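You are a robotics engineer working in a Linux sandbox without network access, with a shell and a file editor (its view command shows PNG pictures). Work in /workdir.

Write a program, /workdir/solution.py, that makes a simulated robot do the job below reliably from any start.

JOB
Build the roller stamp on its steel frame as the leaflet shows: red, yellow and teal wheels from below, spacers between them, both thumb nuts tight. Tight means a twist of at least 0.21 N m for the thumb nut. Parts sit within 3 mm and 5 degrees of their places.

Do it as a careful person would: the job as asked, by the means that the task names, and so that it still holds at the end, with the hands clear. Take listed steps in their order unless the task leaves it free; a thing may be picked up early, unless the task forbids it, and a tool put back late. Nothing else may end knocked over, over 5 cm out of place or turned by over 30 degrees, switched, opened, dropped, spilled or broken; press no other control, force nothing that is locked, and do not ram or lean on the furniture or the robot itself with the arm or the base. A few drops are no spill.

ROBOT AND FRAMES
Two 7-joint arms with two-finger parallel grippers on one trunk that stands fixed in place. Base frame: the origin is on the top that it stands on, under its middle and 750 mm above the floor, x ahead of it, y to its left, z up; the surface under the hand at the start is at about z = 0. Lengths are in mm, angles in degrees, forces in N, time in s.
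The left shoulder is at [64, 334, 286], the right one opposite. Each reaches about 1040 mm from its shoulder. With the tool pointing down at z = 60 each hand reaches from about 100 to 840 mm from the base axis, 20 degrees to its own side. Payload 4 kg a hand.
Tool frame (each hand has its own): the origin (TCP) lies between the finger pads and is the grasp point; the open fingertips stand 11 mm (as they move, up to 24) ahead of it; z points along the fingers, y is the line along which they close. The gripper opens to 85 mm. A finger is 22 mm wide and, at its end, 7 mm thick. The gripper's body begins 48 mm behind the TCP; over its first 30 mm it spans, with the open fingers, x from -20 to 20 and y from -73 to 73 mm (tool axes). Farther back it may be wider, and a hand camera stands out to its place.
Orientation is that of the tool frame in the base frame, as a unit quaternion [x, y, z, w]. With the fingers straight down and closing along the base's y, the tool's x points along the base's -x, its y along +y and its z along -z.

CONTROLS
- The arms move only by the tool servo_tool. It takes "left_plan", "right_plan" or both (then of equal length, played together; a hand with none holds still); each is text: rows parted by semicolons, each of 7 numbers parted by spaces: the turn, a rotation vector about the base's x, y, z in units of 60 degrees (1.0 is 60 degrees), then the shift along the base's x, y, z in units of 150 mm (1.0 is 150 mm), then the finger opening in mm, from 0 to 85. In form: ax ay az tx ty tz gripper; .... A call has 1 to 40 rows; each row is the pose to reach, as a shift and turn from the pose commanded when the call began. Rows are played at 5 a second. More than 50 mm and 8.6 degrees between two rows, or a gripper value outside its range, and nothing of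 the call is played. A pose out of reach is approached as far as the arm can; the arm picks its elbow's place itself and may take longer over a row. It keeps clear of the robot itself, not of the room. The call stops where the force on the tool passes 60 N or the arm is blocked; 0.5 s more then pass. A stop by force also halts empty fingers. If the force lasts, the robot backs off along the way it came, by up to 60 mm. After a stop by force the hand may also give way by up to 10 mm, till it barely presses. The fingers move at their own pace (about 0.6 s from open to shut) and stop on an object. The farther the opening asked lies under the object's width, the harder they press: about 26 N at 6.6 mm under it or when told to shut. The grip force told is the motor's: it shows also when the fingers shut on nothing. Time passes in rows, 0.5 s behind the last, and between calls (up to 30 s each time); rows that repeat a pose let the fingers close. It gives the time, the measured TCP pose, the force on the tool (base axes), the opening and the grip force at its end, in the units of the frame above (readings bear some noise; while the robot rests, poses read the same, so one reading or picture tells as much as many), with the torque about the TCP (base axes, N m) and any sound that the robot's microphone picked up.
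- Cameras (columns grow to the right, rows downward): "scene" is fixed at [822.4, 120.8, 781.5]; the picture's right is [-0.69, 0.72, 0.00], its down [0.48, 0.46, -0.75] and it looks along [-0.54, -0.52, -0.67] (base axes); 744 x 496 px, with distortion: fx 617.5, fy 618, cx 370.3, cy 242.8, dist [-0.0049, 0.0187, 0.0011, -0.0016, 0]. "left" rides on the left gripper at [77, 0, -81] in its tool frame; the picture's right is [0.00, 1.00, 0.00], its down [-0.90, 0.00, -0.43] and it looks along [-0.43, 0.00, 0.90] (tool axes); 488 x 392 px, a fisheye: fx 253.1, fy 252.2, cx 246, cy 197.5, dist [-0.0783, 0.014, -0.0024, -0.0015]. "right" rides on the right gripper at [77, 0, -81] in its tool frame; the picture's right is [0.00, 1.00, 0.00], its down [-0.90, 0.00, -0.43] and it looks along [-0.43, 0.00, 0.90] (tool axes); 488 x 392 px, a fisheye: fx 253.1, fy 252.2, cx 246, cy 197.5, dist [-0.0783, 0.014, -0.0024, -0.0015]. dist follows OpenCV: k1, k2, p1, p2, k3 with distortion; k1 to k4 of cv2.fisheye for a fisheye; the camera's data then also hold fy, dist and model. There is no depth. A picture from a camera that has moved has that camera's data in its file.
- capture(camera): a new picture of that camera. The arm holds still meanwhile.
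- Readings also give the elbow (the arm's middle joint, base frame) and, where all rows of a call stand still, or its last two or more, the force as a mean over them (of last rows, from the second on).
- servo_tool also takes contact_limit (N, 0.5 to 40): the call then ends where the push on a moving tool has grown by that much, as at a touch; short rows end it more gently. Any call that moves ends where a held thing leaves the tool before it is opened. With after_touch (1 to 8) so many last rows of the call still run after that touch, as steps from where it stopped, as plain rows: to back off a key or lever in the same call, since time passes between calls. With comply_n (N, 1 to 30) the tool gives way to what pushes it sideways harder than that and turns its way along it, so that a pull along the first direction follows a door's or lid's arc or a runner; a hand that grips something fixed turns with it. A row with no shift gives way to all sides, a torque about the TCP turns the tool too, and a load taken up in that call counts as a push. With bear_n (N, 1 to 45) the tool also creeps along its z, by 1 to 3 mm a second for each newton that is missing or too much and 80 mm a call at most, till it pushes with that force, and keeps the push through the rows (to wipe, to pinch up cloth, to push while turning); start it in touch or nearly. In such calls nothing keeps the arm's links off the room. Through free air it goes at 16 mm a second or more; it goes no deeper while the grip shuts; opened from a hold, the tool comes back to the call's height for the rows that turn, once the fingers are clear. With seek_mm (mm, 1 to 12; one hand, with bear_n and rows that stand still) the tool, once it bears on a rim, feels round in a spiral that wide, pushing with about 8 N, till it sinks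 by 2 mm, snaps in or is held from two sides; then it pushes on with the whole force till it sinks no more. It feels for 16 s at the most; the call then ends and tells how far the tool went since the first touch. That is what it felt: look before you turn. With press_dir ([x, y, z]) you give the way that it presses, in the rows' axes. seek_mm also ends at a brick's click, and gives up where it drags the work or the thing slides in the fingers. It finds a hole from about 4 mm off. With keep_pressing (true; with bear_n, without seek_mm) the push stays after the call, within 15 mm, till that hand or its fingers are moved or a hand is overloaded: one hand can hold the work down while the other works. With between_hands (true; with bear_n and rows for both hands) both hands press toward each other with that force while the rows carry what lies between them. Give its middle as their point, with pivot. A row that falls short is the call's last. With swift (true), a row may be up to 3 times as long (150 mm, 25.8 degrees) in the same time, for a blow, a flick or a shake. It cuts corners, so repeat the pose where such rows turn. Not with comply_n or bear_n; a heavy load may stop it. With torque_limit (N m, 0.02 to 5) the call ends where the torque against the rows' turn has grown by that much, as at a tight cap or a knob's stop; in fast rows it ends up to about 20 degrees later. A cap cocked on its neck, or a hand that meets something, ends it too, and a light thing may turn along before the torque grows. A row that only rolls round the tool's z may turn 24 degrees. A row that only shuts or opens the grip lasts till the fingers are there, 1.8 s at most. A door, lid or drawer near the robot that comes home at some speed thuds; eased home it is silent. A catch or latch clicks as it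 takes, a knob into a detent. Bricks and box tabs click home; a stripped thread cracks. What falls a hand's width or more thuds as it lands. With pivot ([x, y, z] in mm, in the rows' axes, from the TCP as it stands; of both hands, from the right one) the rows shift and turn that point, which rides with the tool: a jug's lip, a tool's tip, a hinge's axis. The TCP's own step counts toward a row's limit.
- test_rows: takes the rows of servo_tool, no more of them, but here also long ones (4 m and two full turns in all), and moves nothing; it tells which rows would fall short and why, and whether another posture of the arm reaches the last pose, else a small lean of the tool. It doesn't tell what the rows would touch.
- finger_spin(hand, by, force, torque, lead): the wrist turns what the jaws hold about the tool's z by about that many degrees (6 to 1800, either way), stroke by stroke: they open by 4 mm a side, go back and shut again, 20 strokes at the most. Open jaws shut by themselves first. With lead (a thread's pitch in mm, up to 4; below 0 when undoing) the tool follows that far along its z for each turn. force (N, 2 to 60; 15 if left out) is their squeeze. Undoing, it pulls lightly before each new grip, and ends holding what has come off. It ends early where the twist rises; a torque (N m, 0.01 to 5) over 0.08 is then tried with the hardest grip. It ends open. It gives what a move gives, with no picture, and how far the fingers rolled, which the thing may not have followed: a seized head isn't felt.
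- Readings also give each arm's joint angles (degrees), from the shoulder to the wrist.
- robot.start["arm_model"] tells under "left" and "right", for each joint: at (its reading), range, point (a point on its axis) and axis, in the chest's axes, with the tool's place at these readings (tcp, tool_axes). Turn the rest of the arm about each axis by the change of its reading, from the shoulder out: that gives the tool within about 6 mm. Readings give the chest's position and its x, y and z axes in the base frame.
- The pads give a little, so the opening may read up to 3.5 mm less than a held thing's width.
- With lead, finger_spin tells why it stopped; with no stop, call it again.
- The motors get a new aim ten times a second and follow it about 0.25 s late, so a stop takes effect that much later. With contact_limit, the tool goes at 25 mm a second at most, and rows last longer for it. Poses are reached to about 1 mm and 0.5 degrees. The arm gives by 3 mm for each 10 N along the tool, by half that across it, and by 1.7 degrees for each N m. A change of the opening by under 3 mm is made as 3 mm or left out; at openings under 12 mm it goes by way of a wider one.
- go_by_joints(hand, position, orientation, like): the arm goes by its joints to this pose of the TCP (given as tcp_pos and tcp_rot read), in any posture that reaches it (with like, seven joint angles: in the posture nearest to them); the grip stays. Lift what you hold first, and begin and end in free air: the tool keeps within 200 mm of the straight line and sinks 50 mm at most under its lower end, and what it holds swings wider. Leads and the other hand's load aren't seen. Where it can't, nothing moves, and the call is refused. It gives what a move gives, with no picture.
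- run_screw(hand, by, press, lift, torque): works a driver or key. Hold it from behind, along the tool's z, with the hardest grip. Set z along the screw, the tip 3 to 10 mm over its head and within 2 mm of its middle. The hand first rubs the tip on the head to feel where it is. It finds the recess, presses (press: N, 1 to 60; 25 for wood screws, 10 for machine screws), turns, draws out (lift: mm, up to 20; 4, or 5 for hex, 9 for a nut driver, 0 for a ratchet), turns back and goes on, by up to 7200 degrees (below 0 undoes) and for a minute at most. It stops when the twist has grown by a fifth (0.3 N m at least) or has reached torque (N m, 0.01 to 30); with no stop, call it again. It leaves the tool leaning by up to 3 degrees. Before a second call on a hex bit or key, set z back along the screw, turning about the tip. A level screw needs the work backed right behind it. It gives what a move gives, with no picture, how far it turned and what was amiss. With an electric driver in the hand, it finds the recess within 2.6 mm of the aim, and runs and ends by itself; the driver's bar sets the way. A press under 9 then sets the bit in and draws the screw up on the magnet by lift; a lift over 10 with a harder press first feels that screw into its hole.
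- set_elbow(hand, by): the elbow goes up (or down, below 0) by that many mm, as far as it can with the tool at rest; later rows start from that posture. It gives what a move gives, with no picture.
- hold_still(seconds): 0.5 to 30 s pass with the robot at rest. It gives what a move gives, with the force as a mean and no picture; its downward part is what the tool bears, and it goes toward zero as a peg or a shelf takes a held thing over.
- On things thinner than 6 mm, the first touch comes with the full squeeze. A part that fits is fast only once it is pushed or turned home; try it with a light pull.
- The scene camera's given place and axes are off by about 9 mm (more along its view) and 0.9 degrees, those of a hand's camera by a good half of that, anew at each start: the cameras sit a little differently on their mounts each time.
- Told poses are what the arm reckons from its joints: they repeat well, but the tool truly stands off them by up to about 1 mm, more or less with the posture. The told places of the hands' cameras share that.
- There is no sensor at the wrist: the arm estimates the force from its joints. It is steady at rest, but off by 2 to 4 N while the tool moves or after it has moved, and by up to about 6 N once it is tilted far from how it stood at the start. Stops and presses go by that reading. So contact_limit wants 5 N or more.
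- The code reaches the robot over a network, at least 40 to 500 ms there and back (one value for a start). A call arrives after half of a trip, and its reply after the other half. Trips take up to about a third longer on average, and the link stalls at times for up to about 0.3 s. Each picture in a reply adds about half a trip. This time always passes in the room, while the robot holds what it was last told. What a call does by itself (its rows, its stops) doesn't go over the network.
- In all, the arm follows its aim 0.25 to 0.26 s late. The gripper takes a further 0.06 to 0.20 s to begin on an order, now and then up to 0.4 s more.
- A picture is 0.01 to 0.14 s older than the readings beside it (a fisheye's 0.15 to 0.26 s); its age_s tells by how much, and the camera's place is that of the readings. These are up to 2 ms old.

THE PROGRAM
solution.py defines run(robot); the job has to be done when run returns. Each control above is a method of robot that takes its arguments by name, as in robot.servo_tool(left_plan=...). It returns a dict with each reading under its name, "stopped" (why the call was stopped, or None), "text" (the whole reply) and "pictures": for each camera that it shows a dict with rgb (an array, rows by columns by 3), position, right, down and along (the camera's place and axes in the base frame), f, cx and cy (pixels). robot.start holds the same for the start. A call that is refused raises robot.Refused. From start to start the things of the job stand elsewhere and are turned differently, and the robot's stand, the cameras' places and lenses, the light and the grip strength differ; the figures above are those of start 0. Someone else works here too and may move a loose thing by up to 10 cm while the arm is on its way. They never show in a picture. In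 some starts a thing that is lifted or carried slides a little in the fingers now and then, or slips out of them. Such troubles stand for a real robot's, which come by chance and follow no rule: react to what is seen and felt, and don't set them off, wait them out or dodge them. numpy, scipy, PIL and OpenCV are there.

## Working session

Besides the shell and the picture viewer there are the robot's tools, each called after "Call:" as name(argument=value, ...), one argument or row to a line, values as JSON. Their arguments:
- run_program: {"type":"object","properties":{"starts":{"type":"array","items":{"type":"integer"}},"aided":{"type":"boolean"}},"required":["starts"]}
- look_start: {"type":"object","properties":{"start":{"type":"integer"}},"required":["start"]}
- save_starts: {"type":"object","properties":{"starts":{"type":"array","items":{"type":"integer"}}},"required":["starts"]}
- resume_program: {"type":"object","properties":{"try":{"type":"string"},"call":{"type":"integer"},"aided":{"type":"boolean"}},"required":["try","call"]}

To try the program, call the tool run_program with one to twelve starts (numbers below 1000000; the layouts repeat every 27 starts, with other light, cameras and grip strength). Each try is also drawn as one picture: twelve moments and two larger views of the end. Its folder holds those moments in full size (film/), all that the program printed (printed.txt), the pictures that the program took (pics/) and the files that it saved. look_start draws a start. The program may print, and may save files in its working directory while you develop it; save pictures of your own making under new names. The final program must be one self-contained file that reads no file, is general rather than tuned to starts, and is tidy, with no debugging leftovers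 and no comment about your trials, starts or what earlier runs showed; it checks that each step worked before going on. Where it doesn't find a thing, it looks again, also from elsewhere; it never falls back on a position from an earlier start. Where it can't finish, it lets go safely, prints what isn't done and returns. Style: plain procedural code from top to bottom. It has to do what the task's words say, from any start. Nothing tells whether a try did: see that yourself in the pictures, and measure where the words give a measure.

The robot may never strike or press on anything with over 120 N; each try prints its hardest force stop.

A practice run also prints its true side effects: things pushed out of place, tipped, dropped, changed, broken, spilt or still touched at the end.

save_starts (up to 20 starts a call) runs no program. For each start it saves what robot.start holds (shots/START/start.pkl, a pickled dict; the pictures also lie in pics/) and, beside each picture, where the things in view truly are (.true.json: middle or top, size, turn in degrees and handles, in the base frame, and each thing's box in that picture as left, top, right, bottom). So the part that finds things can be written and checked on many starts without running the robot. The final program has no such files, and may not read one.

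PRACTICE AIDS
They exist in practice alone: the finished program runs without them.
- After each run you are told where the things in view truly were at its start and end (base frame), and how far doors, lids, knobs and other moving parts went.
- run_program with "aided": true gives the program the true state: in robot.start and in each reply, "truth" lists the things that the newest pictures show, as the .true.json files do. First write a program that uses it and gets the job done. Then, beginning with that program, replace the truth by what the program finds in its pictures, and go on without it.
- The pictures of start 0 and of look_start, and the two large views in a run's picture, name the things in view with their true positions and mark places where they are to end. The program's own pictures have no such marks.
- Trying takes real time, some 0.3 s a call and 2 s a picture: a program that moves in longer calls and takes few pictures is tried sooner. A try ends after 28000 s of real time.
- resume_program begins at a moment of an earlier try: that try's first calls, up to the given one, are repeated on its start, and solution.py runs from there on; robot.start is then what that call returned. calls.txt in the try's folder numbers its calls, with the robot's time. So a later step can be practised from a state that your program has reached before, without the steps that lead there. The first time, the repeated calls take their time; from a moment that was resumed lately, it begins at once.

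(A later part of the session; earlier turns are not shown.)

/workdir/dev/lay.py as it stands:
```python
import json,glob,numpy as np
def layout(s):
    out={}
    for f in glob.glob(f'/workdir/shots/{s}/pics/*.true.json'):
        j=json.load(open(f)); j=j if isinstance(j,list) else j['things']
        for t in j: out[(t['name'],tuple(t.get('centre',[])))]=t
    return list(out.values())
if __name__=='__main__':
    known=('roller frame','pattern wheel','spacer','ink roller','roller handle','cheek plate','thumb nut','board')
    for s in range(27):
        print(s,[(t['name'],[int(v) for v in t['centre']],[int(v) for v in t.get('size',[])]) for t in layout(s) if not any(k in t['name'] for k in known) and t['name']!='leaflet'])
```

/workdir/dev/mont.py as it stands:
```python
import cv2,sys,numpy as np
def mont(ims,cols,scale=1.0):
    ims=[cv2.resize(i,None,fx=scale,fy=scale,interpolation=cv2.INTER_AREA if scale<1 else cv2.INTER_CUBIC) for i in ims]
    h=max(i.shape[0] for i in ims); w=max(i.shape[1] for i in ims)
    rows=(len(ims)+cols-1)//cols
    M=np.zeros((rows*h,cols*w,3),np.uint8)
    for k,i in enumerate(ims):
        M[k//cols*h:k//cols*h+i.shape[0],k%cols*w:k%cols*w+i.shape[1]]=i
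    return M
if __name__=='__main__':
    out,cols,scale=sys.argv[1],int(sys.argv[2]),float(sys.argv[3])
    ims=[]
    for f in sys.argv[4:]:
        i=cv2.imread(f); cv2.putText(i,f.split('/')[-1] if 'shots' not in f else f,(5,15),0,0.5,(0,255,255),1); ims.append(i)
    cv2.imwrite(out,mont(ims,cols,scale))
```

```bash
cd /workdir && cat parts/5_move.py parts/6_plan.py
```

```text
# ---------------------------------------------------------------- moving the hands

OVERHEAD = 96.0     # the height from which hands and loads pass over everything on the table
RIG = {}            # the robot and its newest reply
HANDS = {hand: {'opening': 85.0, 'held': None, 'grip': None, 'shunned': []} for hand in SHOULDERS}


class Trouble(Exception):
    """A step went wrong and has to be tried again."""


class Impasse(Exception):
    """A step can't be done."""


def tool_of(hand):
    tool = pose_of(RIG['reply'][hand + '_tcp_pos'])
    tool[:3, :3] = Rotation.from_quat(RIG['reply'][hand + '_tcp_rot']).as_matrix()
    return tool


def width_of(hand):
    return RIG['reply'][hand + '_width']


def down(place, yaw, lean=0.0):
    """A tool pose with the fingers down; leaning raises the camera and points the fingers to its side."""
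    return level(*place, yaw) @ pose_of(turn=(0, 180 + lean, 0))


def control(name, **arguments):
    """Runs a control of the robot and gives the reason for which it stopped, if any."""
    try:
        RIG['reply'] = getattr(RIG['robot'], name)(**arguments)
    except RIG['robot'].Refused as refusal:
        raise Trouble(f'the robot refused a move ({refusal})')
    for hand, state in HANDS.items():
        if state['held'] is not None:
            state['held']['pose'] = tool_of(hand) @ inverse(state['grip'])
    return RIG['reply']['stopped']


def look(hand):
    picture = RIG['robot'].capture(camera=hand)['pictures'][hand]
    RIG['view'] = view_of(picture, hand, tool_of(hand), min(85, max(width_of(hand), 0)))
    return RIG['view']


def plan_of(hand, poses):
    """The rows that take a hand through the poses, as the argument of a control."""
    start, turn, rows = tool_of(hand), np.zeros(3), []
    for pose in poses:
        short = turn_between(start, pose)
        turn = min((short, short - 360 * unit(short)), key=lambda option: np.linalg.norm(option - turn))
        rows.append((*turn / 60, *(pose - start)[:3, 3] / 150, HANDS[hand]['opening']))
    return {hand + '_plan': ';'.join(' '.join(f'{number:.5f}' for number in row) for row in rows)}


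def play(hand, poses, **limit):
    """Runs a hand through the poses, and tells whether a contact limit ended that early."""
    state = HANDS[hand]
    for first in range(0, len(poses), 24):
        stopped = control('servo_tool', **plan_of(hand, poses[first:first + 24]), **limit)
        if state['held'] is not None and ('left the tool' in (stopped or '') or width_of(hand) < 3):
            state['held'] = None
            raise Trouble('a part slipped out of the fingers')
        if stopped and limit:
            return True
        if stopped:
            raise Trouble(f'the {hand} arm was stopped')
    shift, turn = offset_of(tool_of(hand), poses[-1])
    if shift > 6 or turn > 4:
        state['shunned'].append(poses[-1])
        raise Trouble(f'the {hand} arm fell short of its aim')
    return False


def set_fingers(hand, opening):
    HANDS[hand]['opening'] = opening
    play(hand, [tool_of(hand)])


def glide(hand, goal, step=30.0, **limit):
    """Moves a hand straight to a pose."""
    start = tool_of(hand)
    shift, turn = offset_of(start, goal)
    shares = np.linspace(0, 1, int(max(shift / step, turn / 7)) + 2)[1:]
    poses = [turned(shifted(start, s * (goal - start)[:3, 3]), s * turn_between(start, goal)) for s in shares]
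    return play(hand, poses + [goal] * (not limit), **limit)


def settle(hand, goal):
    """Brings a hand onto a pose as closely as the arm can."""
    for _ in range(3):
        shift, turn = offset_of(tool_of(hand), goal)
        if shift > 0.35 or turn > 0.4:
            glide(hand, goal)


def feel_to(hand, goal, force=7):
    """Moves a hand on gently till it arrives or a second touch halts it; gives the distance that is left."""
    left = offset_of(tool_of(hand), goal)[0]
    while glide(hand, goal, step=5, contact_limit=force):
        before, left = left, offset_of(tool_of(hand), goal)[0]
        if left < 1 or before - left < 3:
            break
    return offset_of(tool_of(hand), goal)[0]


def forearm_of(bearing, distance, height):
    """The forearm's axes with the elbow up, for a wrist at this place about the shoulder."""
    span = np.hypot(distance, height)
    bend = np.arccos(np.clip((span ** 2 + FOREARM ** 2 - UPPER_ARM ** 2) / (2 * span * FOREARM), -1, 1))
    pitch = 90 + np.degrees(bend - np.arctan2(height, distance))
    return level(*(distance * heading(bearing) + height * UP), bearing) @ pose_of(turn=(0, pitch, 0))


def posture_of(hand, tool):
    """Bearing, distance and height of the wrist about the shoulder, and the wrist's roll, flex and spin."""
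    x, y, height = carried(tool, (0, 0, -WRIST)) - SHOULDERS[hand]
    place = np.degrees(np.arctan2(y, x)), np.hypot(x, y), height
    turn = forearm_of(*place)[:3, :3].T @ tool[:3, :3]
    roll, flex, spin = np.degrees([np.arctan2(turn[1, 2], turn[0, 2]), np.arccos(np.clip(turn[2, 2], -1, 1)),
                                   np.arctan2(turn[2, 1], -turn[2, 0])])
    if abs(roll) > 90:
        roll, flex, spin = wrapped(roll + 180), -flex, spin + 180
    return np.array([*place, roll, flex, spin % 360])


def tool_at(hand, posture):
    roll, flex, spin = posture[3:]
    wrist = shifted(forearm_of(*posture[:3]), SHOULDERS[hand]) @ level(0, 0, 0, roll) @ pose_of(turn=(0, flex, 0))
    return wrist @ level(0, 0, WRIST, spin)


def ease_of(hand, tool):
    """How far a pose is inside the arm's limits: below 0 it is out of reach, and 1 is as good as any."""
    bearing, distance, height, roll, flex, spin = posture_of(hand, tool)
    span, side = np.hypot(distance, height), 1 if hand == 'right' else -1
    inward, across = side * bearing, side * tool[1, 3] - (470 if hand == 'left' else 90)
    ease = min(1, (span - 250) / 25, (726 - span) / 40, (75 - abs(roll)) / 40, (flex - 6) / 8, (110 - flex) / 15,
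               (158 - abs(spin - 180)) / 40, (104 - inward) / 15, (125 + inward) / 15, -across / 40)
    if ease <= 0 or any(np.all(np.less(offset_of(tool, pose), (20, 12))) for pose in HANDS[hand]['shunned']):
        return min(ease, 0)
    obstacles = COLUMNS + RIGHT_ELBOW_ROOM * (hand == 'left')
    return min(ease, (clearance(carried(tool, hand_skin(56)[::3]), obstacles) - 12) / 35)


def strain_of(ease):
    return 1 - ease + 2 * (1 - ease) ** 4


def bulk_of(hand):
    """Points on a hand and on what it holds, in the tool's axes."""
    state = HANDS[hand]
    if state['held'] is None:
        return hand_skin(int(np.clip(width_of(hand), 0, 85)))
    return np.concatenate([hand_skin(int(width_of(hand))), skin_at(state['held'], inverse(state['grip']))])


def aloft(tool, bulk):
    """The pose, raised if need be till these points of the hand pass over everything."""
    return raised(tool, max(0, OVERHEAD - carried(tool, bulk)[:, 2].min()))


def rise(hand):
    goal = aloft(tool_of(hand), bulk_of(hand))
    if offset_of(tool_of(hand), goal)[0] > 2:
        glide(hand, goal, step=20)


def path_to(hand, goal):
    """Poses that lead a raised hand round its shoulder to a goal, or to the free air above it."""
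    bulk, poses = bulk_of(hand), [tool_of(hand)]
    start, end = posture_of(hand, poses[0]), posture_of(hand, aloft(goal, bulk))
    spin = 180 + RIG['reply'][hand + '_joint angles'][6] * (1 if hand == 'left' else -1)
    start[5] = spin + wrapped(start[5] - spin)
    path = [aloft(tool_at(hand, posture), bulk) for posture in np.linspace(start, end, 250)]
    for pose, after in zip(path, path[1:]):
        shift, turn = offset_of(poses[-1], after)
        if shift > 38 or turn > 7:
            poses.append(pose)
    return poses[1:] + path[-1:]


def swing(hand, goal):
    rise(hand)
    poses = path_to(hand, goal)
    play(hand, poses + poses[-1:] * 2)


def within_reach(hand, tool, bulk):
    """Asks the robot whether it can get to this pose and raise the bulk from there; if not, the pose is shunned."""
    poses = path_to(hand, tool)[::-2][::-1] + [tool, aloft(tool, bulk)]
    try:
        reached = 'fall short' not in RIG['robot'].test_rows(**plan_of(hand, poses))['text']
    except RIG['robot'].Refused:
        return True
    if not reached:
        HANDS[hand]['shunned'].append(tool)
    return reached


def other_than(hand):
    return 'left' if hand == 'right' else 'right'


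def park(hand):
    rest_pose = down((400, 400, 250), 170) if hand == 'left' else down((250, -730, 260), 100)
    if offset_of(tool_of(hand), rest_pose)[0] > 20:
        swing(hand, rest_pose)


# ---------------------------------------------------------------- looking over the table

TOUR = {'left': [((240, -110), 0, 320), ((230, -130), 90, 280), ((210, -130), 180, 320), ((240, -300), 170, 260)],
        'right': [((240, -620), 0, 320), ((240, -620), 90, 280), ((220, -620), 180, 320), ((270, -350), 180, 260),
                  ((270, -350), 90, 300)]}


def over(point, yaw, height):
    """The tool's pose from which its camera looks down on a point from this height."""
    return down(np.array([*point[:2], height - 81]) + (76 - 0.14 * height) * heading(yaw), yaw)


def views_from(hand, tools):
    park(other_than(hand))
    rise(hand)
    set_fingers(hand, 85)
    views = []
    for tool in tools:
        swing(hand, tool)
        views.append(look(hand))
    return views


def survey(round_number=0):
    """Looks over the whole bench with both hands, each round from other sides, and takes stock."""
    views = []
    for hand, stops in TOUR.items():
        tools = [over(point, yaw + 35 * round_number, height - 25 * round_number) for point, yaw, height in stops]
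        views += views_from(hand, [tool for tool in tools if ease_of(hand, tool) > 0])
    if len(BOARDS) < 2:
        find_boards(views)
    take_stock(views)
    calibrate(BOARDS + [thing for thing in THINGS if thing.get('flat')], views, (4, 3, 3, 2, 2, 1.3, 1.3))


def look_around(point):
    """Looks at a place from three sides and takes stock there."""
    sides = [over(point, yaw, 235) for yaw in range(0, 360, 15)]
    options = {hand: [tool for tool in sides if ease_of(hand, tool) > 0.4] for hand in HANDS}
    hand = max(('right', 'left'), key=lambda hand: min(len(options[hand]), 9))
    tools = sorted(options[hand], key=lambda tool: posture_of(hand, tool)[5])
    if len(tools) < 3 or len(BOARDS) < 2:
        return survey()
    take_stock(views_from(hand, [tools[int(share * len(tools))] for share in (0.15, 0.5, 0.85)]))


# ---------------------------------------------------------------- choosing grips and places

def pinches(width, room, places, yaws=(0,), leans=(0, 10, -10, 20, -20, 30, -30, 40, 55, -35, -45), turn=(0, 0, 0)):
    """Grips on upright lines of a part turned so; a place gives the line and the height of the pads' lowest corner."""
    grips = []
    for rank, place in enumerate(places):
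        for yaw, lean in grid(yaws, leans):
            side = 1 if lean >= 0 else -1
            corner = level(*place, yaw) @ pose_of((side * 11 * (1 - abs(lean) / 80), 0, 0), (0, 180 + lean, 0))
            grips.append({'pose': inverse(pose_of(turn=turn)) @ corner @ pose_of((side * 11, 0, -finger_reach(width))),
                          'width': width, 'opening': width + room, 'cost': 0.4 * rank + max(lean / 25, -lean / 15)})
    return grips


MILD = (0, 15, -15, 30, -30)
GRIPS = {
    **{colour + ' wheel': pinches(52, 18, [(0, 0, -4.5)]) for colour in ('red', 'yellow', 'teal')},
    'spacer': pinches(24, 18, [(0, 0, -3)]),
    'ink roller': pinches(28, 18, [(0, 0, 6.5)]) + pinches(28, 18, [(0, 0, -9)], (90,), MILD, ON_ITS_SIDE),
    'thumb nut': pinches(29, 18, [(0, 0, -5)]),
    'cheek plate': pinches(48, 20, [(0, 0, -10), (18, 0, -10), (0, 0, -1.7)], (0, 180), MILD),
    'handle': pinches(28, 20, [(12, 0, 6.5)], (0, 180), MILD)
    + pinches(64, 12, [(0, 0, 11.5)], (90, 270), (55, -35, -45))
    + pinches(54, 14, [(10, 0, -2), (10, 0, 4)], (0, 180), MILD, ON_ITS_SIDE),
    'frame': pinches(8, 18, [(PIN, 0, 44), (PIN, 0, 54)], range(0, 360, 30), MILD),
}
HOLDS = pinches(26, 28, [(123, 0, 18)], leans=(65, 58))     # on the built-in handle, in the frame's axes
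WORKROOM = [box((37, 0, 45), (135, 58, 45))]        # what has to be free around the frame, in its axes


def room_at(tool, opening, solids):
    """The gap between a hand at this pose and the solids; below 0 also if it meets the table or a board."""
    points = carried(tool, hand_skin(int(opening)))
    low = points[points[:, 2] < OVERHEAD]
    on_board = np.any([covers(board['pose'], low, 2) for board in BOARDS] + [np.zeros(len(low), bool)], 0)
    if np.any(low[:, 2] < 0.7 + BOARD_TOP * on_board):
        return -1.0
    return clearance(low, solids)


def loaded(grip, part):
    """Points on a hand and on a part in this grip, in the tool's axes."""
    return np.concatenate([hand_skin(grip['width']), skin_at(part, inverse(grip['pose']))])


def cost_to_pick(hand, grip, part, pose, ignored=()):
    """What speaks against taking a part that lies at this pose with this grip; infinite if it can't be done."""
    tool, others = pose @ grip['pose'], solids_of(*all_but(part, *ignored))
    ease = ease_of(hand, tool)
    if ease > 0:
        ease = min(ease, ease_of(hand, aloft(tool, loaded(grip, part))))
    if ease <= 0 or tool[2, 2] > -0.4 or room_at(tool, grip['width'], others) < 2:
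        return np.inf
    own = placed(form_of(part)['solids'], pose)
    room = min(room_at(tool, grip['opening'], others), room_at(raised(tool, 15), grip['opening'], others),
               4 * room_at(tool, grip['opening'], own))
    return np.inf if room < 3 else strain_of(ease) + max(0, 1 - room / 14) + max(0, -tool[2, 0]) * 2


def release_height(tool, width, part, most):
    """How far above its place a part has to be let go for the hand to stay clear, or None if that is too far."""
    others = solids_of(*all_but(part))
    for height in (0, 1, 2, 4, 6, 9, 12, 15):
        if height <= most and all(room_at(raised(tool, height + up), width + wider, others) > 2.2
                                  for up, wider in ((0, 10), (0, 0), (15, 10))):
            return height
    return None


def cost_to_place(hand, grip, part, pose, most):
    """What speaks against setting a part at this pose with this grip, from so high above it at the most."""
    tool = pose @ grip['pose']
    ease = ease_of(hand, tool)
    if ease > 0:
        ease = min(ease, ease_of(hand, aloft(tool, loaded(grip, part))))
    height = release_height(tool, grip['width'], part, most) if ease > 0 and tool[2, 2] < -0.5 else None
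    if height is None:
        return np.inf
    room = room_at(raised(tool, height + 6), grip['width'] + 10, solids_of(*all_but(part)))
    return strain_of(ease) + height / 20 + max(0, 1 - room / 8) + max(0, -tool[2, 0]) * 2


def cheapest(cost_of, pose, part):
    """The lowest cost among the poses in which a part looks as it does at this one, and that pose."""
    return min(((cost_of(pose @ twin), pose @ twin) for twin in form_of(part)['twins']), key=lambda pair: pair[0])


def ways_to_pick(part, pose, ignored=()):
    """Yields each hand and grip that can take a part at this pose, the simplest grips first."""
    for grip in sorted(GRIPS[part['kind']], key=lambda grip: grip['cost']):
        for hand in ('right', 'left'):
            cost, start = cheapest(lambda twin: cost_to_pick(hand, grip, part, twin, ignored), pose, part)
            if cost < np.inf:
                yield {'hand': hand, 'grip': grip, 'start': start, 'cost': grip['cost'] + cost}


def best_move(part, picks, goal, most):
    """Of the ways to pick a part, the best that can also set it at the goal, or None."""
    best = {'cost': np.inf}
    for pick in picks:
        if pick['grip']['cost'] + 0.5 >= best['cost']:
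            break
        if pick['cost'] < best['cost']:
            cost, end = cheapest(lambda twin: cost_to_place(pick['hand'], pick['grip'], part, twin, most), goal, part)
            best = min(best, dict(pick, goal=end, cost=pick['cost'] + cost), key=lambda move: move['cost'])
    return best if best['cost'] < np.inf else None


def workroom():
    return placed(WORKROOM, RIG['site']) if 'site' in RIG else []


def free_spots(part, way):
    """Poses in which a part rests in this way on free, even ground, the roomiest and nearest first."""
    shape, spots = form_of(part), []
    solids = solids_of(*all_but(part)) + workroom() + COLUMNS
    yaws = [0] if shape['round'] and way is shape['rests'][0] else range(0, 360, 30)
    for x, y, yaw in grid(np.arange(150, 370, 24), np.arange(-760, 40, 24), yaws):
        pose = level(x, y, 0, yaw) @ way['pose']
        skin = carried(pose, shape['skin'][::3])
        on_board = any(covers(board['pose'], skin, -5).all() for board in BOARDS)
        even = on_board or not any(covers(board['pose'], skin, 8).any() for board in BOARDS)
        if even and np.all(skin[:, :2] < BENCH[1] - (30, 40)):
            room = clearance(skin + on_board * BOARD_TOP * UP, solids)
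            if room > 16:
                cramped = max(0, 290 - np.hypot(*(pose[:2, 3] - SHOULDERS['right'][:2])))
                cost = apart(pose, part['pose']) / 8 - min(room, 50) + abs(x - 270) / 6 + cramped / 2
                spots.append((cost, raised(pose, on_board * BOARD_TOP)))
    return [pose for _, pose in sorted(spots, key=lambda spot: spot[0])]


def move_home(part, pose, seat):
    """The best move of a part from this pose onto its post, with a grip that is sure enough for that; or None."""
    picks = takewhile(lambda pick: pick['grip']['cost'] <= 2, ways_to_pick(part, pose))
    return best_move(part, picks, seat, 15)


def move_to_spot(part, picks, spots, count, onward=lambda spot: {'cost': 0}):
    """The best of the first so many moves to one of the spots, together with the move onward from there; or None."""
    moves = []
    for spot in spots if picks else ():
        move = best_move(part, picks, spot, 1)
        after = move and onward(spot)
        if after:
            moves.append(dict(move, cost=move['cost'] + after['cost'] + 0.02 * len(moves)))
        if len(moves) == count:
            break
    return min(moves, key=lambda move: move['cost'], default=None)


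def move_aside(part, picks, seat=None):
    """A move that stands a part on a free spot from which it gets to its seat, or lays it where it can be stood up."""
    standing, *lying = (free_spots(part, way)[:150] for way in form_of(part)['rests'])

    def home_from(spot):
        return move_home(part, spot, seat) if seat is not None else {'cost': 0}

    def upright_from(spot):
        return move_to_spot(part, list(ways_to_pick(part, spot)), standing[:40], 10)

    moves = [move_to_spot(part, picks, standing, 16, home_from)]
    if lying and (moves[0] is None or moves[0]['cost'] > 5.5):
        moves.append(move_to_spot(part, picks, lying[0], 12, upright_from))
    return min(filter(None, moves), key=lambda move: move['cost'], default=None)


def in_the_way(site):
    room = placed(WORKROOM, site)
    return [thing for thing in all_but(*known('frame'), *known('rails')) if clearance(skin_at(thing), room) < 0]


def choose_site():
    """Where to build: on the bare table in reach of both hands, with few things to clear away."""
    options = []
    for x, y, yaw in grid(np.arange(325, 366, 10), np.arange(-420, -279, 7), np.arange(60, 121, 10)):
        site = level(x, y, 0, yaw)
        base = carried(site, grid(np.linspace(-72, 72, 9), (-24, 24), (0,)))
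        axle = down(carried(site, (AXLE, 0, 30)), 180)
        if ease_of('right', axle) > 0.35 and not any(covers(board['pose'], base, 9).any() for board in BOARDS):
            blockers = sum(30 if thing['kind'] in GRIPS else 500 for thing in in_the_way(site))
            options.append((blockers + abs(x - 325) + abs(y + 340) / 2 + abs(yaw - 90) * 1.2, len(options), site))
    if not options:
        raise Trouble('there is no room to build')
    return min(options)[2]
```

```bash
cd /workdir && cat parts/7_job.py; cat dev/mk; cat dev/off.py; cat dev/undo.py
```

```text
# ---------------------------------------------------------------- taking and placing parts

def let_go(hand):
    HANDS[hand]['held'] = None
    set_fingers(hand, min(85, width_of(hand) + 12))


def close_on(part, move):
    """Grips a part as planned; tells False if the plan doesn't hold, as when the part has been moved."""
    hand, grip = move['hand'], move['grip']
    park(other_than(hand))
    rise(hand)
    set_fingers(hand, grip['opening'])
    if not all(within_reach(hand, move[end] @ grip['pose'], loaded(grip, part)) for end in ('start', 'goal')):
        return False
    part['pose'] = move['start']
    swing(hand, part['pose'] @ grip['pose'])
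    lowest = carried(part['pose'] @ grip['pose'], hand_skin(grip['opening']))[:, 2].min()
    for height in (skin_at(part)[:, 2].max() + 9 - lowest, 0):
        views = [look(hand)]
        if not follow(part, views):
            HANDS[hand]['shunned'].append(part['pose'] @ grip['pose'])
            raise Trouble(f"the {part['kind']} is not to be seen where it was")
        shift, turn = offset_of(part['pose'], move['start'])
        if shift > 5 or turn > 5 or notice_moves(part, views):
            return False
        tool = part['pose'] @ grip['pose']
        settle(hand, raised(tool, tool_of(hand)[2, 3] - tool[2, 3]))
        if feel_to(hand, raised(tool, height), 8) > 2:
            raise Trouble(f"the hand met something on its way to the {part['kind']}")
    set_fingers(hand, 0)
    if abs(width_of(hand) - grip['width'] + 1) > 3:
        raise Trouble(f"the fingers missed the {part['kind']}")
    return True


def take(part, move):
    """Grips a part, sees how it sits between the fingers while it still rests, and lifts it."""
    hand = move['hand']
    if not close_on(part, move):
        return False
    fit([part], [look(hand)], FLAT, (6, 4, 2.5, 1.3))
    tool = tool_of(hand)
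    HANDS[hand].update(held=part, grip=inverse(part['pose']) @ tool)
    try:
        rise(hand)
    except Trouble:
        HANDS[hand]['shunned'].append(tool)
        if HANDS[hand]['held'] is not None:
            feel_to(hand, tool)
            let_go(hand)
        raise
    return True


def measure_grip(hand, view):
    """Checks how the held part sits between the fingers, where it may have slid; tells whether it was seen."""
    part, tool = HANDS[hand]['held'], tool_of(hand)
    axes = tool[:3, :3]
    firm = fitted(part, [view], (6, 1, 0, 0, 0, 0), (4, 2.5, 1.3), axes=axes)
    if offset_of(firm['pose'], part['pose'])[0] < 1.4 and firm['match'] > 0.6 * part['match']:
        HANDS[hand]['grip'] = inverse((firm['pose'] + part['pose']) / 2) @ tool
        return True
    pads = tool @ pose_of((0, 0, finger_reach(width_of(hand)) - 6))
    in_pads = inverse(pads) @ part['pose']

    def refit(trial, reaches):
        trial = fitted(trial, [view], (6, 0, 6, 0, 9, 0), reaches, (part,), axes)
        slide = offset_of(trial['pose'] @ inverse(in_pads), raised(pads, -3))[0]
        return dict(trial, quality=trial['quality'] * np.interp(slide, (6, 14), (1, 0)))

    poses = [raised(pads @ pose_of((x, 0, 0), (0, pitch, 0)) @ in_pads, -drop)
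             for x, drop, pitch in grid((-2, 2), (0, 4, 8), (-20, -10, 0, 10, 20))]
    slid = refit(best_of([refit(dict(part, pose=pose), (5, 3)) for pose in poses]), (3, 2, 1.3))
    seen = slid if slid['quality'] > 1.2 * firm['quality'] else firm
    if seen['quality'] > 0.7 * SURE:
        part.update(seen)
        HANDS[hand]['grip'] = inverse(seen['pose']) @ tool
    return seen['quality'] > 0.7 * SURE


def put_down(hand, goal):
    """Sets the held part on the table or a board."""
    part = HANDS[hand]['held']
    swing(hand, goal @ HANDS[hand]['grip'])
    measure_grip(hand, look(hand))
    tool = goal @ HANDS[hand]['grip']
    swing(hand, tool)
    feel_to(hand, raised(tool, -1), 14)
    let_go(hand)
    part.update(pose=goal, flat=True)
    views = [look(hand)]
    rise(hand)
    if not follow(part, views + [look(hand)]):
        raise Trouble(f"the {part['kind']} did not stay where it was put")


def lookouts(hand, tool, frame):
    """Two poses near the given one, well apart, that show much of the frame and keep the load off the table's edge."""
    bulk, here, options = bulk_of(hand), tool_of(hand), []
    for angle, distance in grid(np.arange(0, 360, 30), (35, 55)):
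        pose = aloft(shifted(tool, distance * heading(angle)), bulk)
        if ease_of(hand, pose) > 0:
            view = dict(RIG['view'], told=pose @ inverse(here) @ RIG['view']['told'])
            load = placed(form_of(HANDS[hand]['held'])['solids'], pose @ inverse(HANDS[hand]['grip']))
            points = visible_edges(view, frame, load)[0]
            steep = unit(camera_of(view)[:3, 3] - points)[:, 2]
            safety = min(1, 1 - distance * heading(angle)[0] / 80)
            options.append((safety * np.sum(steep ** 2 * (1 + points[:, 2] / 20)), len(options), pose))
    poses = [pose for _, _, pose in sorted(options, reverse=True)] or [tool]
    return [pose for pose in poses if apart(pose, poses[0]) > 55][:1] + poses[:1]


def work_down(hand, goal):
    """Leads a held part down its post, and wiggles it where it catches on the step below the thread."""
    for _ in range(3):
        if tool_of(hand)[2, 3] > goal[2, 3] + 1:
            glide(hand, goal, step=5, contact_limit=12)
        if tool_of(hand)[2, 3] < goal[2, 3] + 1.3:
            return
        pressing = raised(goal, max(0, tool_of(hand)[2, 3] - goal[2, 3] - 2.5))
        ring = [turned(shifted(pressing, nudge), nudge[1] * UP) for nudge in circle(1.7, count=8)]
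        play(hand, [pressing] + ring + ring[:1] + [pressing] * 2)


def thread_on(hand, step, twin, spread):
    """Brings the held part over its post and down it as far as the hand may go; tells whether it went on."""
    part, frame = HANDS[hand]['held'], known('frame')[0]
    views, seen = [], False
    for pose in lookouts(hand, seat_of(step) @ twin @ HANDS[hand]['grip'], frame):
        swing(hand, pose)
        view = look(hand)
        seen |= measure_grip(hand, view)
        views.append(masked(view, solids_of(part)))
    if not seen or not follow(frame, views, (part,)):
        raise Trouble(f'the {step[0]} or the frame is not to be seen')
    notice_moves(frame, views, (part,))
    seat = seat_of(step) @ twin
    tool = seat @ HANDS[hand]['grip']
    height = release_height(tool, width_of(hand), part, 15)
    if height is None or ease_of(hand, tool) < -0.2:
        raise Trouble(f'the {step[0]} sits badly in the fingers')
    travel = step[3] - skin_at(part, seat)[:, 2].min()
    swing(hand, tool)
    for nudge in [0 * UP, *circle(spread, count=6)]:
        entry = shifted(tool, nudge + travel * UP)
        settle(hand, raised(entry, 4))
        glide(hand, raised(entry, -min(10, travel - height)), step=2, contact_limit=5)
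        if entry[2, 3] - tool_of(hand)[2, 3] > min(6, travel - height - 2):
            work_down(hand, shifted(tool, nudge + height * UP))
            return True
    return False


def mount(part, move, step):
    """Puts a held part on its post and looks where it has come to rest."""
    hand, frame = move['hand'], known('frame')[0]
    twin = inverse(seat_of(step)) @ move['goal']
    if not any(thread_on(hand, step, twin, spread) for spread in (1.6, 1.1, 2.4)):
        raise Trouble(f'the {step[0]} does not go onto its post')
    let_go(hand)
    part.update(pose=seat_of(step), flat=True)
    views = [look(hand)]
    rise(hand)
    views.append(look(hand))
    if not (follow(frame, views) and follow(part, views)):
        raise Trouble(f'the {step[0]} is not to be seen on its post')


def look_for(kinds):
    """Surveys the bench, from other sides each time, while something of these kinds is missing."""
    for round_number in range(3):
        if set(kinds) & set(missing()):
            survey(round_number)
    return True


def find(kind):
    if not known(kind):
        look_for([kind])
    if not known(kind):
        raise Impasse(f'there is no {kind} to be seen')
    return known(kind)


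def set_aside(part, final=None):
    """Stands a part on a free spot, or else first clears away a part that hinders taking it."""
    move = move_aside(part, list(ways_to_pick(part, part['pose'])), final)
    if move is not None:
        if take(part, move):
            put_down(move['hand'], move['goal'])
        return
    for other in sorted(neighbours(part), key=lambda other: apart(other['pose'], part['pose'])):
        if other['kind'] in GRIPS and other['kind'] != 'frame' and any(ways_to_pick(part, part['pose'], (other,))):
            move = move_aside(other, list(ways_to_pick(other, other['pose'])))
            if move is not None and take(other, move):
                return put_down(move['hand'], move['goal'])
    raise Trouble(f"no hand can take the {part['kind']}")


def empty_hands():
    """Sets down or lets go what the hands hold, and raises them."""
    for hand in ('right', 'left'):
        state, part = HANDS[hand], HANDS[hand]['held']
        if part is not None:
            rise(hand)
            grip = {'pose': state['grip'], 'width': int(width_of(hand)), 'cost': 0}
            move = move_aside(part, [{'hand': hand, 'grip': grip, 'cost': 0}])
            put_down(hand, move['goal'] if move else free_spots(part, form_of(part)['rests'][0])[0])
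        elif state['opening'] == 0:
            let_go(hand)
        rise(hand)


def recover():
    """Empties the hands and looks at the place where the work went wrong."""
    place = min((tool_of(hand)[:3, 3] for hand in HANDS), key=lambda point: point[2])
    empty_hands()
    look_around(place)


def work_at(task, *arguments):
    """Repeats a task till it tells that it is done, recovering from what goes wrong."""
    upset = False
    for _ in range(14):
        try:
            if upset:
                recover()
            upset = False
            if task(*arguments):
                return
        except Trouble as trouble:
            print('Trying again:', trouble)
            upset = True
    raise Impasse('it keeps going wrong')


# ---------------------------------------------------------------- the job

def prepare_site():
    """Clears room in reach of both hands and stands the frame there."""
    frame = find('frame')[0]
    RIG['site'] = site = choose_site()
    for blocker in in_the_way(site):
        if blocker['kind'] in GRIPS:
            step = next(step for step in STEPS if step[0] == blocker['kind'])
            set_aside(blocker, site @ pose_of((step[1], 0, step[2])))
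            return False
    shift, turn = offset_of(frame['pose'], site)
    if shift < 12 and turn < 8:
        return True
    picks = list(ways_to_pick(frame, frame['pose']))
    for share in (1, 0.6):
        move = best_move(frame, picks, turned(site, (1 - share) * turn_between(site, frame['pose'])), 1)
        if move is not None:
            if take(frame, move):
                put_down(move['hand'], move['goal'])
            return False
    raise Trouble('no hand can move the frame')


def seated(part, step):
    local = inverse(seat_of(step)) @ part['pose']
    square = tilt_of(local) < 4 if form_of(part)['round'] else tilt_of(local) < 1.8 and abs(yaw_of(local)) < 4
    return square and np.hypot(*local[:2, 3]) < 2.5 and -6 < local[2, 3] < 3


def add_part(step):
    """Brings the step's part onto the frame, by way of a free spot where one grip can't do it."""
    find('frame')
    part = min(find(step[0]), key=lambda part: apart(part['pose'], seat_of(step)))
    if seated(part, step):
        forget(part)
        BUILT.append(list(step))
        FORMS['frame'] = assembly_form(BUILT)
        return True
    move = move_home(part, part['pose'], seat_of(step)) if part['flat'] else None
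    if move is None:
        set_aside(part, seat_of(step))
    elif take(part, move):
        mount(part, move, step)
    return False


def see_nut(step, views):
    """Measures where a nut is on its post."""
    if not follow(known('frame')[0], views):
        raise Trouble('the stamp is not where it was')
    FORMS['frame'] = assembly_form([other for other in BUILT if other is not step])
    nut = on_post((*step[:2], NUT_HOME, step[3]), views)
    if nut['quality'] >= SURE:
        step[2] = nut['pose'][2, 3]
    FORMS['frame'] = assembly_form(BUILT)
    if nut['quality'] < SURE:
        raise Trouble('a thumb nut is not to be seen on its post')
    return nut['pose'][:3, 3]


def screw_down(step):
    """Spins a nut with the right hand till it is down on the cheek plate and has taken the twist."""
    grip, views = GRIPS['thumb nut'][0], []
    set_fingers('right', grip['opening'])
    for _ in range(8):
        bearing = posture_of('right', down(seat_of(step)[:3, 3], 0))[0]
        swing('right', level(*seat_of(step)[:3, 3], bearing + 312) @ raised(grip['pose'], 15))
        place = see_nut(step, views + [look('right')])
        tool = level(*place[:2], max(step[2], NUT_HOME) + 1, bearing + 312) @ grip['pose']
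        settle('right', raised(tool, 18))
        if feel_to('right', tool, 8) > 2:
            raise Trouble('the hand met something on its way to a thumb nut')
        settle('right', tool)
        stopped = control('finger_spin', hand='right', by=1800, lead=PITCH, torque=TWIST)
        HANDS['right']['opening'] = width_of('right')
        set_fingers('right', grip['opening'])
        views = [look('right')]
        rise('right')
        if 'torque asked for' in (stopped or ''):
            see_nut(step, views + [look('right')])
            if step[2] < NUT_HOME + 1.5:
                return
    raise Trouble('a thumb nut does not come tight')


def tighten_nuts():
    """Holds the stamp by its handle with the left hand and tightens both nuts, then each of them once more."""
    frame = find('frame')[0]
    others = solids_of(*all_but(frame))
    holds = [grip for grip in HOLDS if room_at(frame['pose'] @ grip['pose'], grip['opening'], others) > 3]
    if not holds:
        raise Trouble('the left hand has no room to hold the handle')
    if not close_on(frame, {'hand': 'left', 'grip': holds[0], 'start': frame['pose'], 'goal': frame['pose']}):
        return False
    for step in BUILT[-2:] * 2:
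        screw_down(step)
    park('right')
    set_fingers('left', holds[0]['opening'])
    park('left')
    return True


def withdraw():
    """Sets down what the hands hold and takes them away from the work."""
    try:
        empty_hands()
        for hand in HANDS:
            park(hand)
    except Trouble as trouble:
        print('The hands could not be taken away:', trouble)


def run(robot):
    RIG.update(robot=robot, reply=robot.start)
    to_do = [('find the parts', look_for, KIT), ('stand the frame in reach of both hands', prepare_site),
             *[('put on the ' + step[0], add_part, step) for step in STEPS], ('tighten the thumb nuts', tighten_nuts)]
    try:
        while to_do:
            work_at(*to_do[0][1:])
            to_do.pop(0)
        print('The roller stamp is built and both thumb nuts are tight.')
    except Impasse as impasse:
        print(f'Giving up, as {impasse}. Not done:', ', '.join(task[0] for task in to_do))
    withdraw()
#!/bin/bash
cd /workdir; cat parts/*.py > solution.py
[ "$1" = final ] || cat dev/tail.py >> solution.py
[ "$1" = fast ] && echo "tighten_nuts = lambda: True" >> solution.py
python3 -m pyflakes solution.py 2>/dev/null | grep -v redefinition; python3 -c "import ast;ast.parse(open('/workdir/solution.py').read())"; cat parts/*.py | awk 'length>120{print "long line", NR, length}'
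import sys,json,glob,pickle,time
sys.path.insert(0,'/workdir/dev')
from mont import mont
from lay import layout
for _f in sorted(glob.glob('/workdir/parts/*.py')): exec(compile(open(_f).read(),_f,'exec'))
CAM_IN_TOOL=np.eye(4); CAM_IN_TOOL[:3,:3]=np.array([[0,1,0],[-.9031,0,-.4294],[-.4294,0,.9031]]).T; CAM_IN_TOOL[:3,3]=[76.2,0,-81.2]
def loadv(path,opening=85):
    j=json.load(open(path.replace('.png','.json'))); j['rgb']=cv2.imread(path)[:,:,::-1].copy()
    v=view_of(j,'left' if 'left' in path else 'right',np.eye(4),opening); tool=v['told']@inverse(CAM_IN_TOOL)
    v=view_of(j,v['hand'],tool,opening); v['rgb']=j['rgb']; v['path']=path; return v
def draw(view,items,scale=2,crop=None):
    im=cv2.resize(view['rgb'][:,:,::-1],None,fx=scale,fy=scale,interpolation=cv2.INTER_CUBIC); allp=[]
    for it in items:
        p,t=visible_edges(view,it,solids_of(*neighbours(it)))
        if not len(p): continue
        px=(pixels_of(view,p)+.5)*scale-.5; allp.append(px)
        for u in px: cv2.circle(im,(int(round(u[0])),int(round(u[1]))),1,(0,255,0),-1)
    if crop and allp:
        a=np.concatenate(allp); lo=np.maximum(a.min(0)-25,0).astype(int); hi=(a.max(0)+25).astype(int)
        im=im[lo[1]:hi[1],lo[0]:hi[0]]
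    if crop: im=cv2.resize(im,None,fx=crop/max(im.shape),fy=crop/max(im.shape),interpolation=cv2.INTER_AREA)
    return im
TRUE={'frame':'roller frame','red wheel':'red pattern','yellow wheel':'yellow pattern','teal wheel':'teal pattern','blue wheel':'blue pattern','spacer':'spacer','ink roller':'ink roller','handle':'roller handle','cheek plate':'cheek plate','thumb nut':'thumb nut','board':' board'}
def error(item,L):
    c=carried(item['pose'],{'frame':(0,0,39),'handle':(39,0,0)}.get(item['kind'],(0,0,0)))
    ts=[t for t in L if TRUE[item['kind']] in t['name'] and 'centre' in t]
    if not ts: return None
    t=min(ts,key=lambda t:np.linalg.norm(c-t['centre'])); e=c-t['centre']
    dy=wrapped(yaw_of(item['pose'])-t['yaw']) if item['kind'] in('frame','handle','cheek plate') else 0
    if item['kind']=='board': e[2]=0
    return np.r_[e,dy,tilt_of(item['pose'])-min(t['tilt'],180-t['tilt']) if item['kind']!='board' else 0]
def reset():
    THINGS.clear(); BOARDS.clear(); BUILT.clear(); FORMS["frame"]=frame_form(); MOUNTS['left']=np.eye(4); MOUNTS['right']=np.eye(4)
def restore(run,n):
    s=pickle.load(open('%s/state_%03d.pkl'%(run,n),'rb'))
    THINGS[:]=s['THINGS']; BOARDS[:]=s['BOARDS']; BUILT[:]=s['BUILT']; MOUNTS.update(s['MOUNTS']); HANDS.update(s['HANDS']); FORMS['frame']=assembly_form(BUILT)
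    RIG['reply']=s['reply']
    if s['site'] is not None: RIG['site']=s['site']
    return s
def viewat(run,n):
    s=pickle.load(open('%s/state_%03d.pkl'%(run,n),'rb')); p=picat(run,n)
    h='left' if 'left' in p else 'right'; return loadv(p,min(85,max(0,s['reply'][h+'_width'])))
def picat(run,n):
    caps=[int(l.split()[0]) for l in open(run+'/calls.txt') if l.split()[-1]=='capture']
    ps=sorted([p for p in glob.glob(run+'/pics/*.png') if '/000_' not in p],key=lambda p:int(p.split('/')[-1].split('_')[0]))
    return ps[caps.index(n)]
def sheet(ims,cols,size,out='dev/m1.png'):
    W=np.zeros(((len(ims)+cols-1)//cols*size,cols*size,3),np.uint8)
    for i,im in enumerate(ims):
        f=size/max(im.shape[:2]); im=cv2.resize(im,None,fx=f,fy=f,interpolation=cv2.INTER_AREA)[:size,:size]
        W[(i//cols)*size:(i//cols)*size+im.shape[0],(i%cols)*size:(i%cols)*size+im.shape[1]]=im
    cv2.imwrite('/workdir/'+out,W)
np.set_printoptions(suppress=True,precision=2,linewidth=200)

_tighten = tighten_nuts
_cnt = [0]
_screw = screw_down
def screw_down(step):
    _screw(step); _cnt[0] += 1
    if _cnt[0] >= 3:
        grip = GRIPS['thumb nut'][0]; bearing = posture_of('right', down(seat_of(step)[:3, 3], 0))[0]
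        tool = level(*seat_of(step)[:2, 3], NUT_HOME + 1, bearing + 280) @ grip['pose']
        swing('right', tool); settle('right', raised(tool, 18)); feel_to('right', tool, 8); set_fingers('right', 0)
        for tq in (0.21, 0.28, 0.36):
            t0 = tool_of('right'); m0 = RIG['reply']['right_moment']
            r = play('right', [turned(t0, (0, 0, a)) for a in np.arange(0.5, 9, 0.5)], torque_limit=tq)
            log('UNDO', tq, r, round(turn_between(t0, tool_of('right'))[2], 1), m0, RIG['reply']['right_moment'], (RIG['reply']['stopped'] or '')[:60])
            glide('right', t0)
        let_go('right'); rise('right')
        log('TRUTH', [t for t in _TRUTH.get('now', []) if 'nut' in t['name']][:1])
```

```bash
cd /workdir && ls runs | tail -15; cat dev/tail.py; cat dev/t8.py; dev/lg 026_start47 60 90 170
```

```text
025_start37
025_start40
025_start41
025_start42
025_start44
026_start27
026_start31
026_start37
026_start45
026_start46
026_start47
026_start48
026_start49
026_start50
026_start51


# ======== development only
import time as _time, pickle as _pickle
_log = open('log.txt', 'w'); _T0 = _time.time(); _TRUTH = {}
np.set_printoptions(suppress=True, linewidth=220, precision=1)
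_print = print
def log(*a):
    _log.write('%4d %5.0f ' % (_N[0], RIG['reply']['time_s']) + ' '.join(str(x) for x in a) + '\n'); _log.flush()
def print(*a):
    _print(*a); log('PRINT', *a)
_N = [0]
_TRUE={'frame':'roller frame','red wheel':'red pattern','yellow wheel':'yellow pattern','teal wheel':'teal pattern','blue wheel':'blue pattern','spacer':'spacer','ink roller':'ink roller','handle':'roller handle','cheek plate':'cheek plate','thumb nut':'thumb nut','board':' board','rails':'zzz'}
def _err(item):
    c = carried(item['pose'], {'frame': (0, 0, 39), 'handle': (39, 0, 0)}.get(item['kind'], (0, 0, 0)))
    ts = [t for t in _TRUTH.get('now', []) if _TRUE[item['kind']] in t['name'] and 'centre' in t]
    if not ts: return ''
    t = min(ts, key=lambda t: np.linalg.norm(c - t['centre'])); e = c - t['centre']
    dy = wrapped(yaw_of(item['pose']) - t.get('yaw', 0)) if item['kind'] in ('frame', 'handle', 'cheek plate') else 0
    return 'ERR %s dyaw %.1f tilt %.0f/%s' % (e.round(1), dy, tilt_of(item['pose']), t.get('tilt'))
def _d(item):
    return '%s %s yaw %.1f tilt %.1f q %.2f m %.2f n %d %s' % (item['kind'], item['pose'][:3, 3].round(1), yaw_of(item['pose']), tilt_of(item['pose']), item.get('quality', 0), item.get('match', 0), item.get('shown', 0), '' if item.get('flat') else 'LEANS')
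class _Spy:
    def __init__(self, robot): self._r = robot; self.start = robot.start; self.Refused = robot.Refused
    def __getattr__(self, name):
        def call(**kw):
            r = getattr(self._r, name)(**kw); _N[0] += 1
            if name == 'capture':
                if 'truth' in r: _TRUTH['now'] = r['truth']
            elif name != 'test_rows':
                h = kw.get('hand') or ('left' if 'left_plan' in kw else 'right')
                extra = [l for l in r['text'].split('\n') if not l.startswith(('left_', 'right_', 'chest', 'time_s', 'left joints', 'right joints', 'stopped'))]
                if r['stopped'] or extra or name != 'servo_tool' or _VERBOSE:
                    log('   .', name, h, {k: v for k, v in kw.items() if 'plan' not in k and k != 'hand'}, r[h + '_tcp_pos'], 'F', r[h + '_force'], 'w', r[h + '_width'], 'Q', np.round(r[h + '_joint angles']).astype(int).tolist(), (r['stopped'] or '')[:90].replace('the force on the tool changed', 'touch'), ' | '.join(extra)[:200])
            return r
        return call
_VERBOSE = False
def _wrap(name, before=None, after=None):
    f = globals()[name]
    def g(*a, **k):
        if before: before(*a, **k)
        t = _time.process_time(); r = f(*a, **k); t = _time.process_time() - t
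        if after: after(r, *a, **k)
        if t > 8: log('   slow', name, round(t))
        return r
    globals()[name] = g
def _mv(m):
    if not m: return None
    return '%s cost %.2f grip %.2f w %d pick %s place %s at %s' % (m['hand'], m['cost'], m['grip']['cost'], m['grip']['width'], posture_of(m['hand'], m['start'] @ m['grip']['pose']).round(0) if 'start' in m else '', posture_of(m['hand'], m['goal'] @ m['grip']['pose']).round(0), m['goal'][:3, 3].round(0))
_wrap('follow', after=lambda r, t, v, *a: log('  follow', r, len(v), _d(t), _err(t)))
_wrap('take', before=lambda p, m: log('TAKE', p['kind'], _mv(m)), after=lambda r, p, m: log('  took', r, width_of(m['hand']), (inverse(HANDS[m['hand']]['grip'])[:3, 3] - inverse(m['grip']['pose'])[:3, 3]).round(1) if r else ''))
_wrap('measure_grip', before=lambda h, v: _TRUTH.update(grip=HANDS[h]['grip']), after=lambda r, h, v: log('  grip', r, (inverse(HANDS[h]['grip'])[:3, 3] - inverse(_TRUTH['grip'])[:3, 3]).round(1), turn_between(inverse(_TRUTH['grip']), inverse(HANDS[h]['grip'])).round(1), _err(HANDS[h]['held'])))
_wrap('thread_on', after=lambda r, h, s, t, *a: log('  thread', r, HANDS[h]['held']['pose'][:3, 3].round(1), 'seat', seat_of(s)[:3, 3].round(1)))
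_wrap('put_down', before=lambda h, g: log('PUT', h, g[:3, 3].round(0), round(yaw_of(g))))
_wrap('survey', after=lambda r, *a: (log('SURVEY missing', missing(), [round(float(b['match']), 2) for b in BOARDS], [np.r_[MOUNTS[h][:3, 3], turn_between(np.eye(4), MOUNTS[h])].round(1).tolist() for h in MOUNTS]), [log('     ', _d(t)) for t in THINGS if t['kind'] != 'rails' and (t['quality'] < 0.52 or not t['flat'])]))
_wrap('look_around', before=lambda p: log('AROUND', np.round(p)), after=lambda r, p: log('  missing', missing()))
_wrap('choose_site', after=lambda r: log('SITE', r[:3, 3], round(yaw_of(r))))
_wrap('within_reach', after=lambda r, h, t, b: r or log('  UNREACHABLE', h, t[:3, 3].round(), posture_of(h, t).round()))
_wrap('see_nut', after=lambda r, s, v: log('  nut', s[1], r.round(1), 'post', seat_of(s)[:2, 3].round(1), _err({'kind': 'thumb nut', 'pose': pose_of(r)})))
def _firm(h, v):
    p = HANDS[h]['held']; f = fitted(p, [v], (6, 1, 0, 0, 0, 0), (4, 2.5, 1.3), axes=tool_of(h)[:3, :3]); log('  firm %.2f m %.2f / %.2f' % (offset_of(f['pose'], p['pose'])[0], f['match'], p['match']))
_wrap('measure_grip', before=_firm)
_wrap('notice_moves', after=lambda r, p, v, *a: r and log('  NOTICED', [(t['kind'], _err(t)) for t in neighbours(p) if t['kind'] != 'rails']))
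_wrap('work_down', before=lambda h, g: _TRUTH.update(n=_N[0]), after=lambda r, h, g: log('  worked', _N[0] - _TRUTH['n'], round(tool_of(h)[2, 3] - g[2, 3], 1)))
_wrap('move_aside'); _wrap('best_move')
def _save(tag):
    _pickle.dump(dict(THINGS=THINGS, BOARDS=BOARDS, BUILT=BUILT, MOUNTS=MOUNTS, HANDS=HANDS, frame=FORMS['frame'], site=RIG.get('site'), reply={k: v for k, v in RIG['reply'].items() if k != 'pictures'}), open('state_%03d.pkl' % _N[0], 'wb'))
_wrap('work_at', before=lambda t, *a: (log('==== WORK', t.__name__, str(a)[:40]), _save(t.__name__)))
_wrap('look', after=lambda r, h: _save('look'))
_run = run
def run(robot):
    try:
        if '_RESUME' in globals():
            import base64, zlib
            s = _pickle.loads(zlib.decompress(base64.b64decode(_RESUME)))
            THINGS[:] = s['THINGS']; BOARDS[:] = s['BOARDS']; BUILT[:] = s['BUILT']; MOUNTS.update(s['MOUNTS']); HANDS.update(s['HANDS']); FORMS['frame'] = assembly_form(BUILT); _N[0] = _CALL
            if s['site'] is not None: RIG['site'] = s['site']
            w = work_at; skip = [(2 + len(BUILT)) if s['site'] is not None else 1]
            def later(*a):
                skip[0] -= 1
                if skip[0] < 0: w(*a)
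            globals()['work_at'] = later
        _run(_Spy(robot))
    except Exception:
        import traceback; log(traceback.format_exc()); _print(traceback.format_exc()[-300:])
    log('END real', round(_time.time() - _T0), 'cpu', round(_time.process_time()))
exec(open('/workdir/dev/off.py').read())
import re
# replay the checks after each mount
for run in sys.argv[1:]:
    run='runs/'+run; caps=[int(l.split()[0]) for l in open(run+'/calls.txt') if l.split()[-1]=='capture']
    for l in open(run+'/log.txt'):
        if ' thread True' in l:
            n=int(l.split()[0]); a,b=[c for c in caps if c>n][:2]
            restore(run,a); views=[viewat(run,a),viewat(run,b)]; step=STEPS[len(BUILT)]; part=min(known(step[0]),key=lambda t:apart(t['pose'],seat_of(step))); fr=known('frame')[0]
            t=time.time(); r=follow(fr,views),follow(part,views); loc=inverse(seat_of(step))@part['pose']
            print(n,step[0],r,'fq %.2f m %.2f pq %.2f m %.2f'%(fr['quality'],fr['match'],part['quality'],part['match']),loc[:3,3],seated(part,step),'%.1f'%(time.time()-t))
 63 122 took True 51.6 [0.9 0.6 0.4]
 65 126 firm 0.62 m 0.52 / 0.55
 65 126 grip True [0. -0.3 0. ] [0. 0. 0.] ERR [1.1 -0.4 -0.2]
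 67 128 firm 0.25 m 0.53 / 0.55
 67 128 grip True [0.1 -0.1 0. ] [-0. 0. 0.] ERR [0.2 -0.9 -0.1]
 67 128 follow True 2 frame [325.5 -357.5 -0. ] yaw 90.1 q 0.75 m 0.62 n 648 ERR [0.5 -0.5 -0. ] dyaw 0.1
 73 138 worked 1 -0.3
 73 138 thread True [325.6 -411.4 14.7] seat [325.6 -411.5 11. ]
 77 141 follow False 2 frame [325.5 -357.5 -0. ] yaw 90.1 q 0.75 m 0.62 n 648 ERR [0.5 -0.5 -0. ] dyaw 0.1
 77 141 PRINT Trying again: the red wheel is not to be seen on its post
 77 141 AROUND [326. -412. 115.]
 84 155 missing []
 84 155 TAKE red wheel right cost 1.32 grip 0.00 w 52 pick [-17. 277. 51. -0. 11. 253.] place [15. 274. 50. 0. 10. 105.] at [325. -258. 11.]
 89 161 follow True 1 red wheel [324.5 -408.7 6. ] yaw 90.1 q 0.57 m 0.52 n 170 ERR [-0.5 2.3 -5. ]
 89 161 took False 70.5 
 89 161 TAKE red wheel right cost 1.46 grip 0.67 w 52 pick [-27. 297. 42. 29. 18. 215.] place [20. 324. 47. -10. 26. 164.] at [325. -258. 11.]
```

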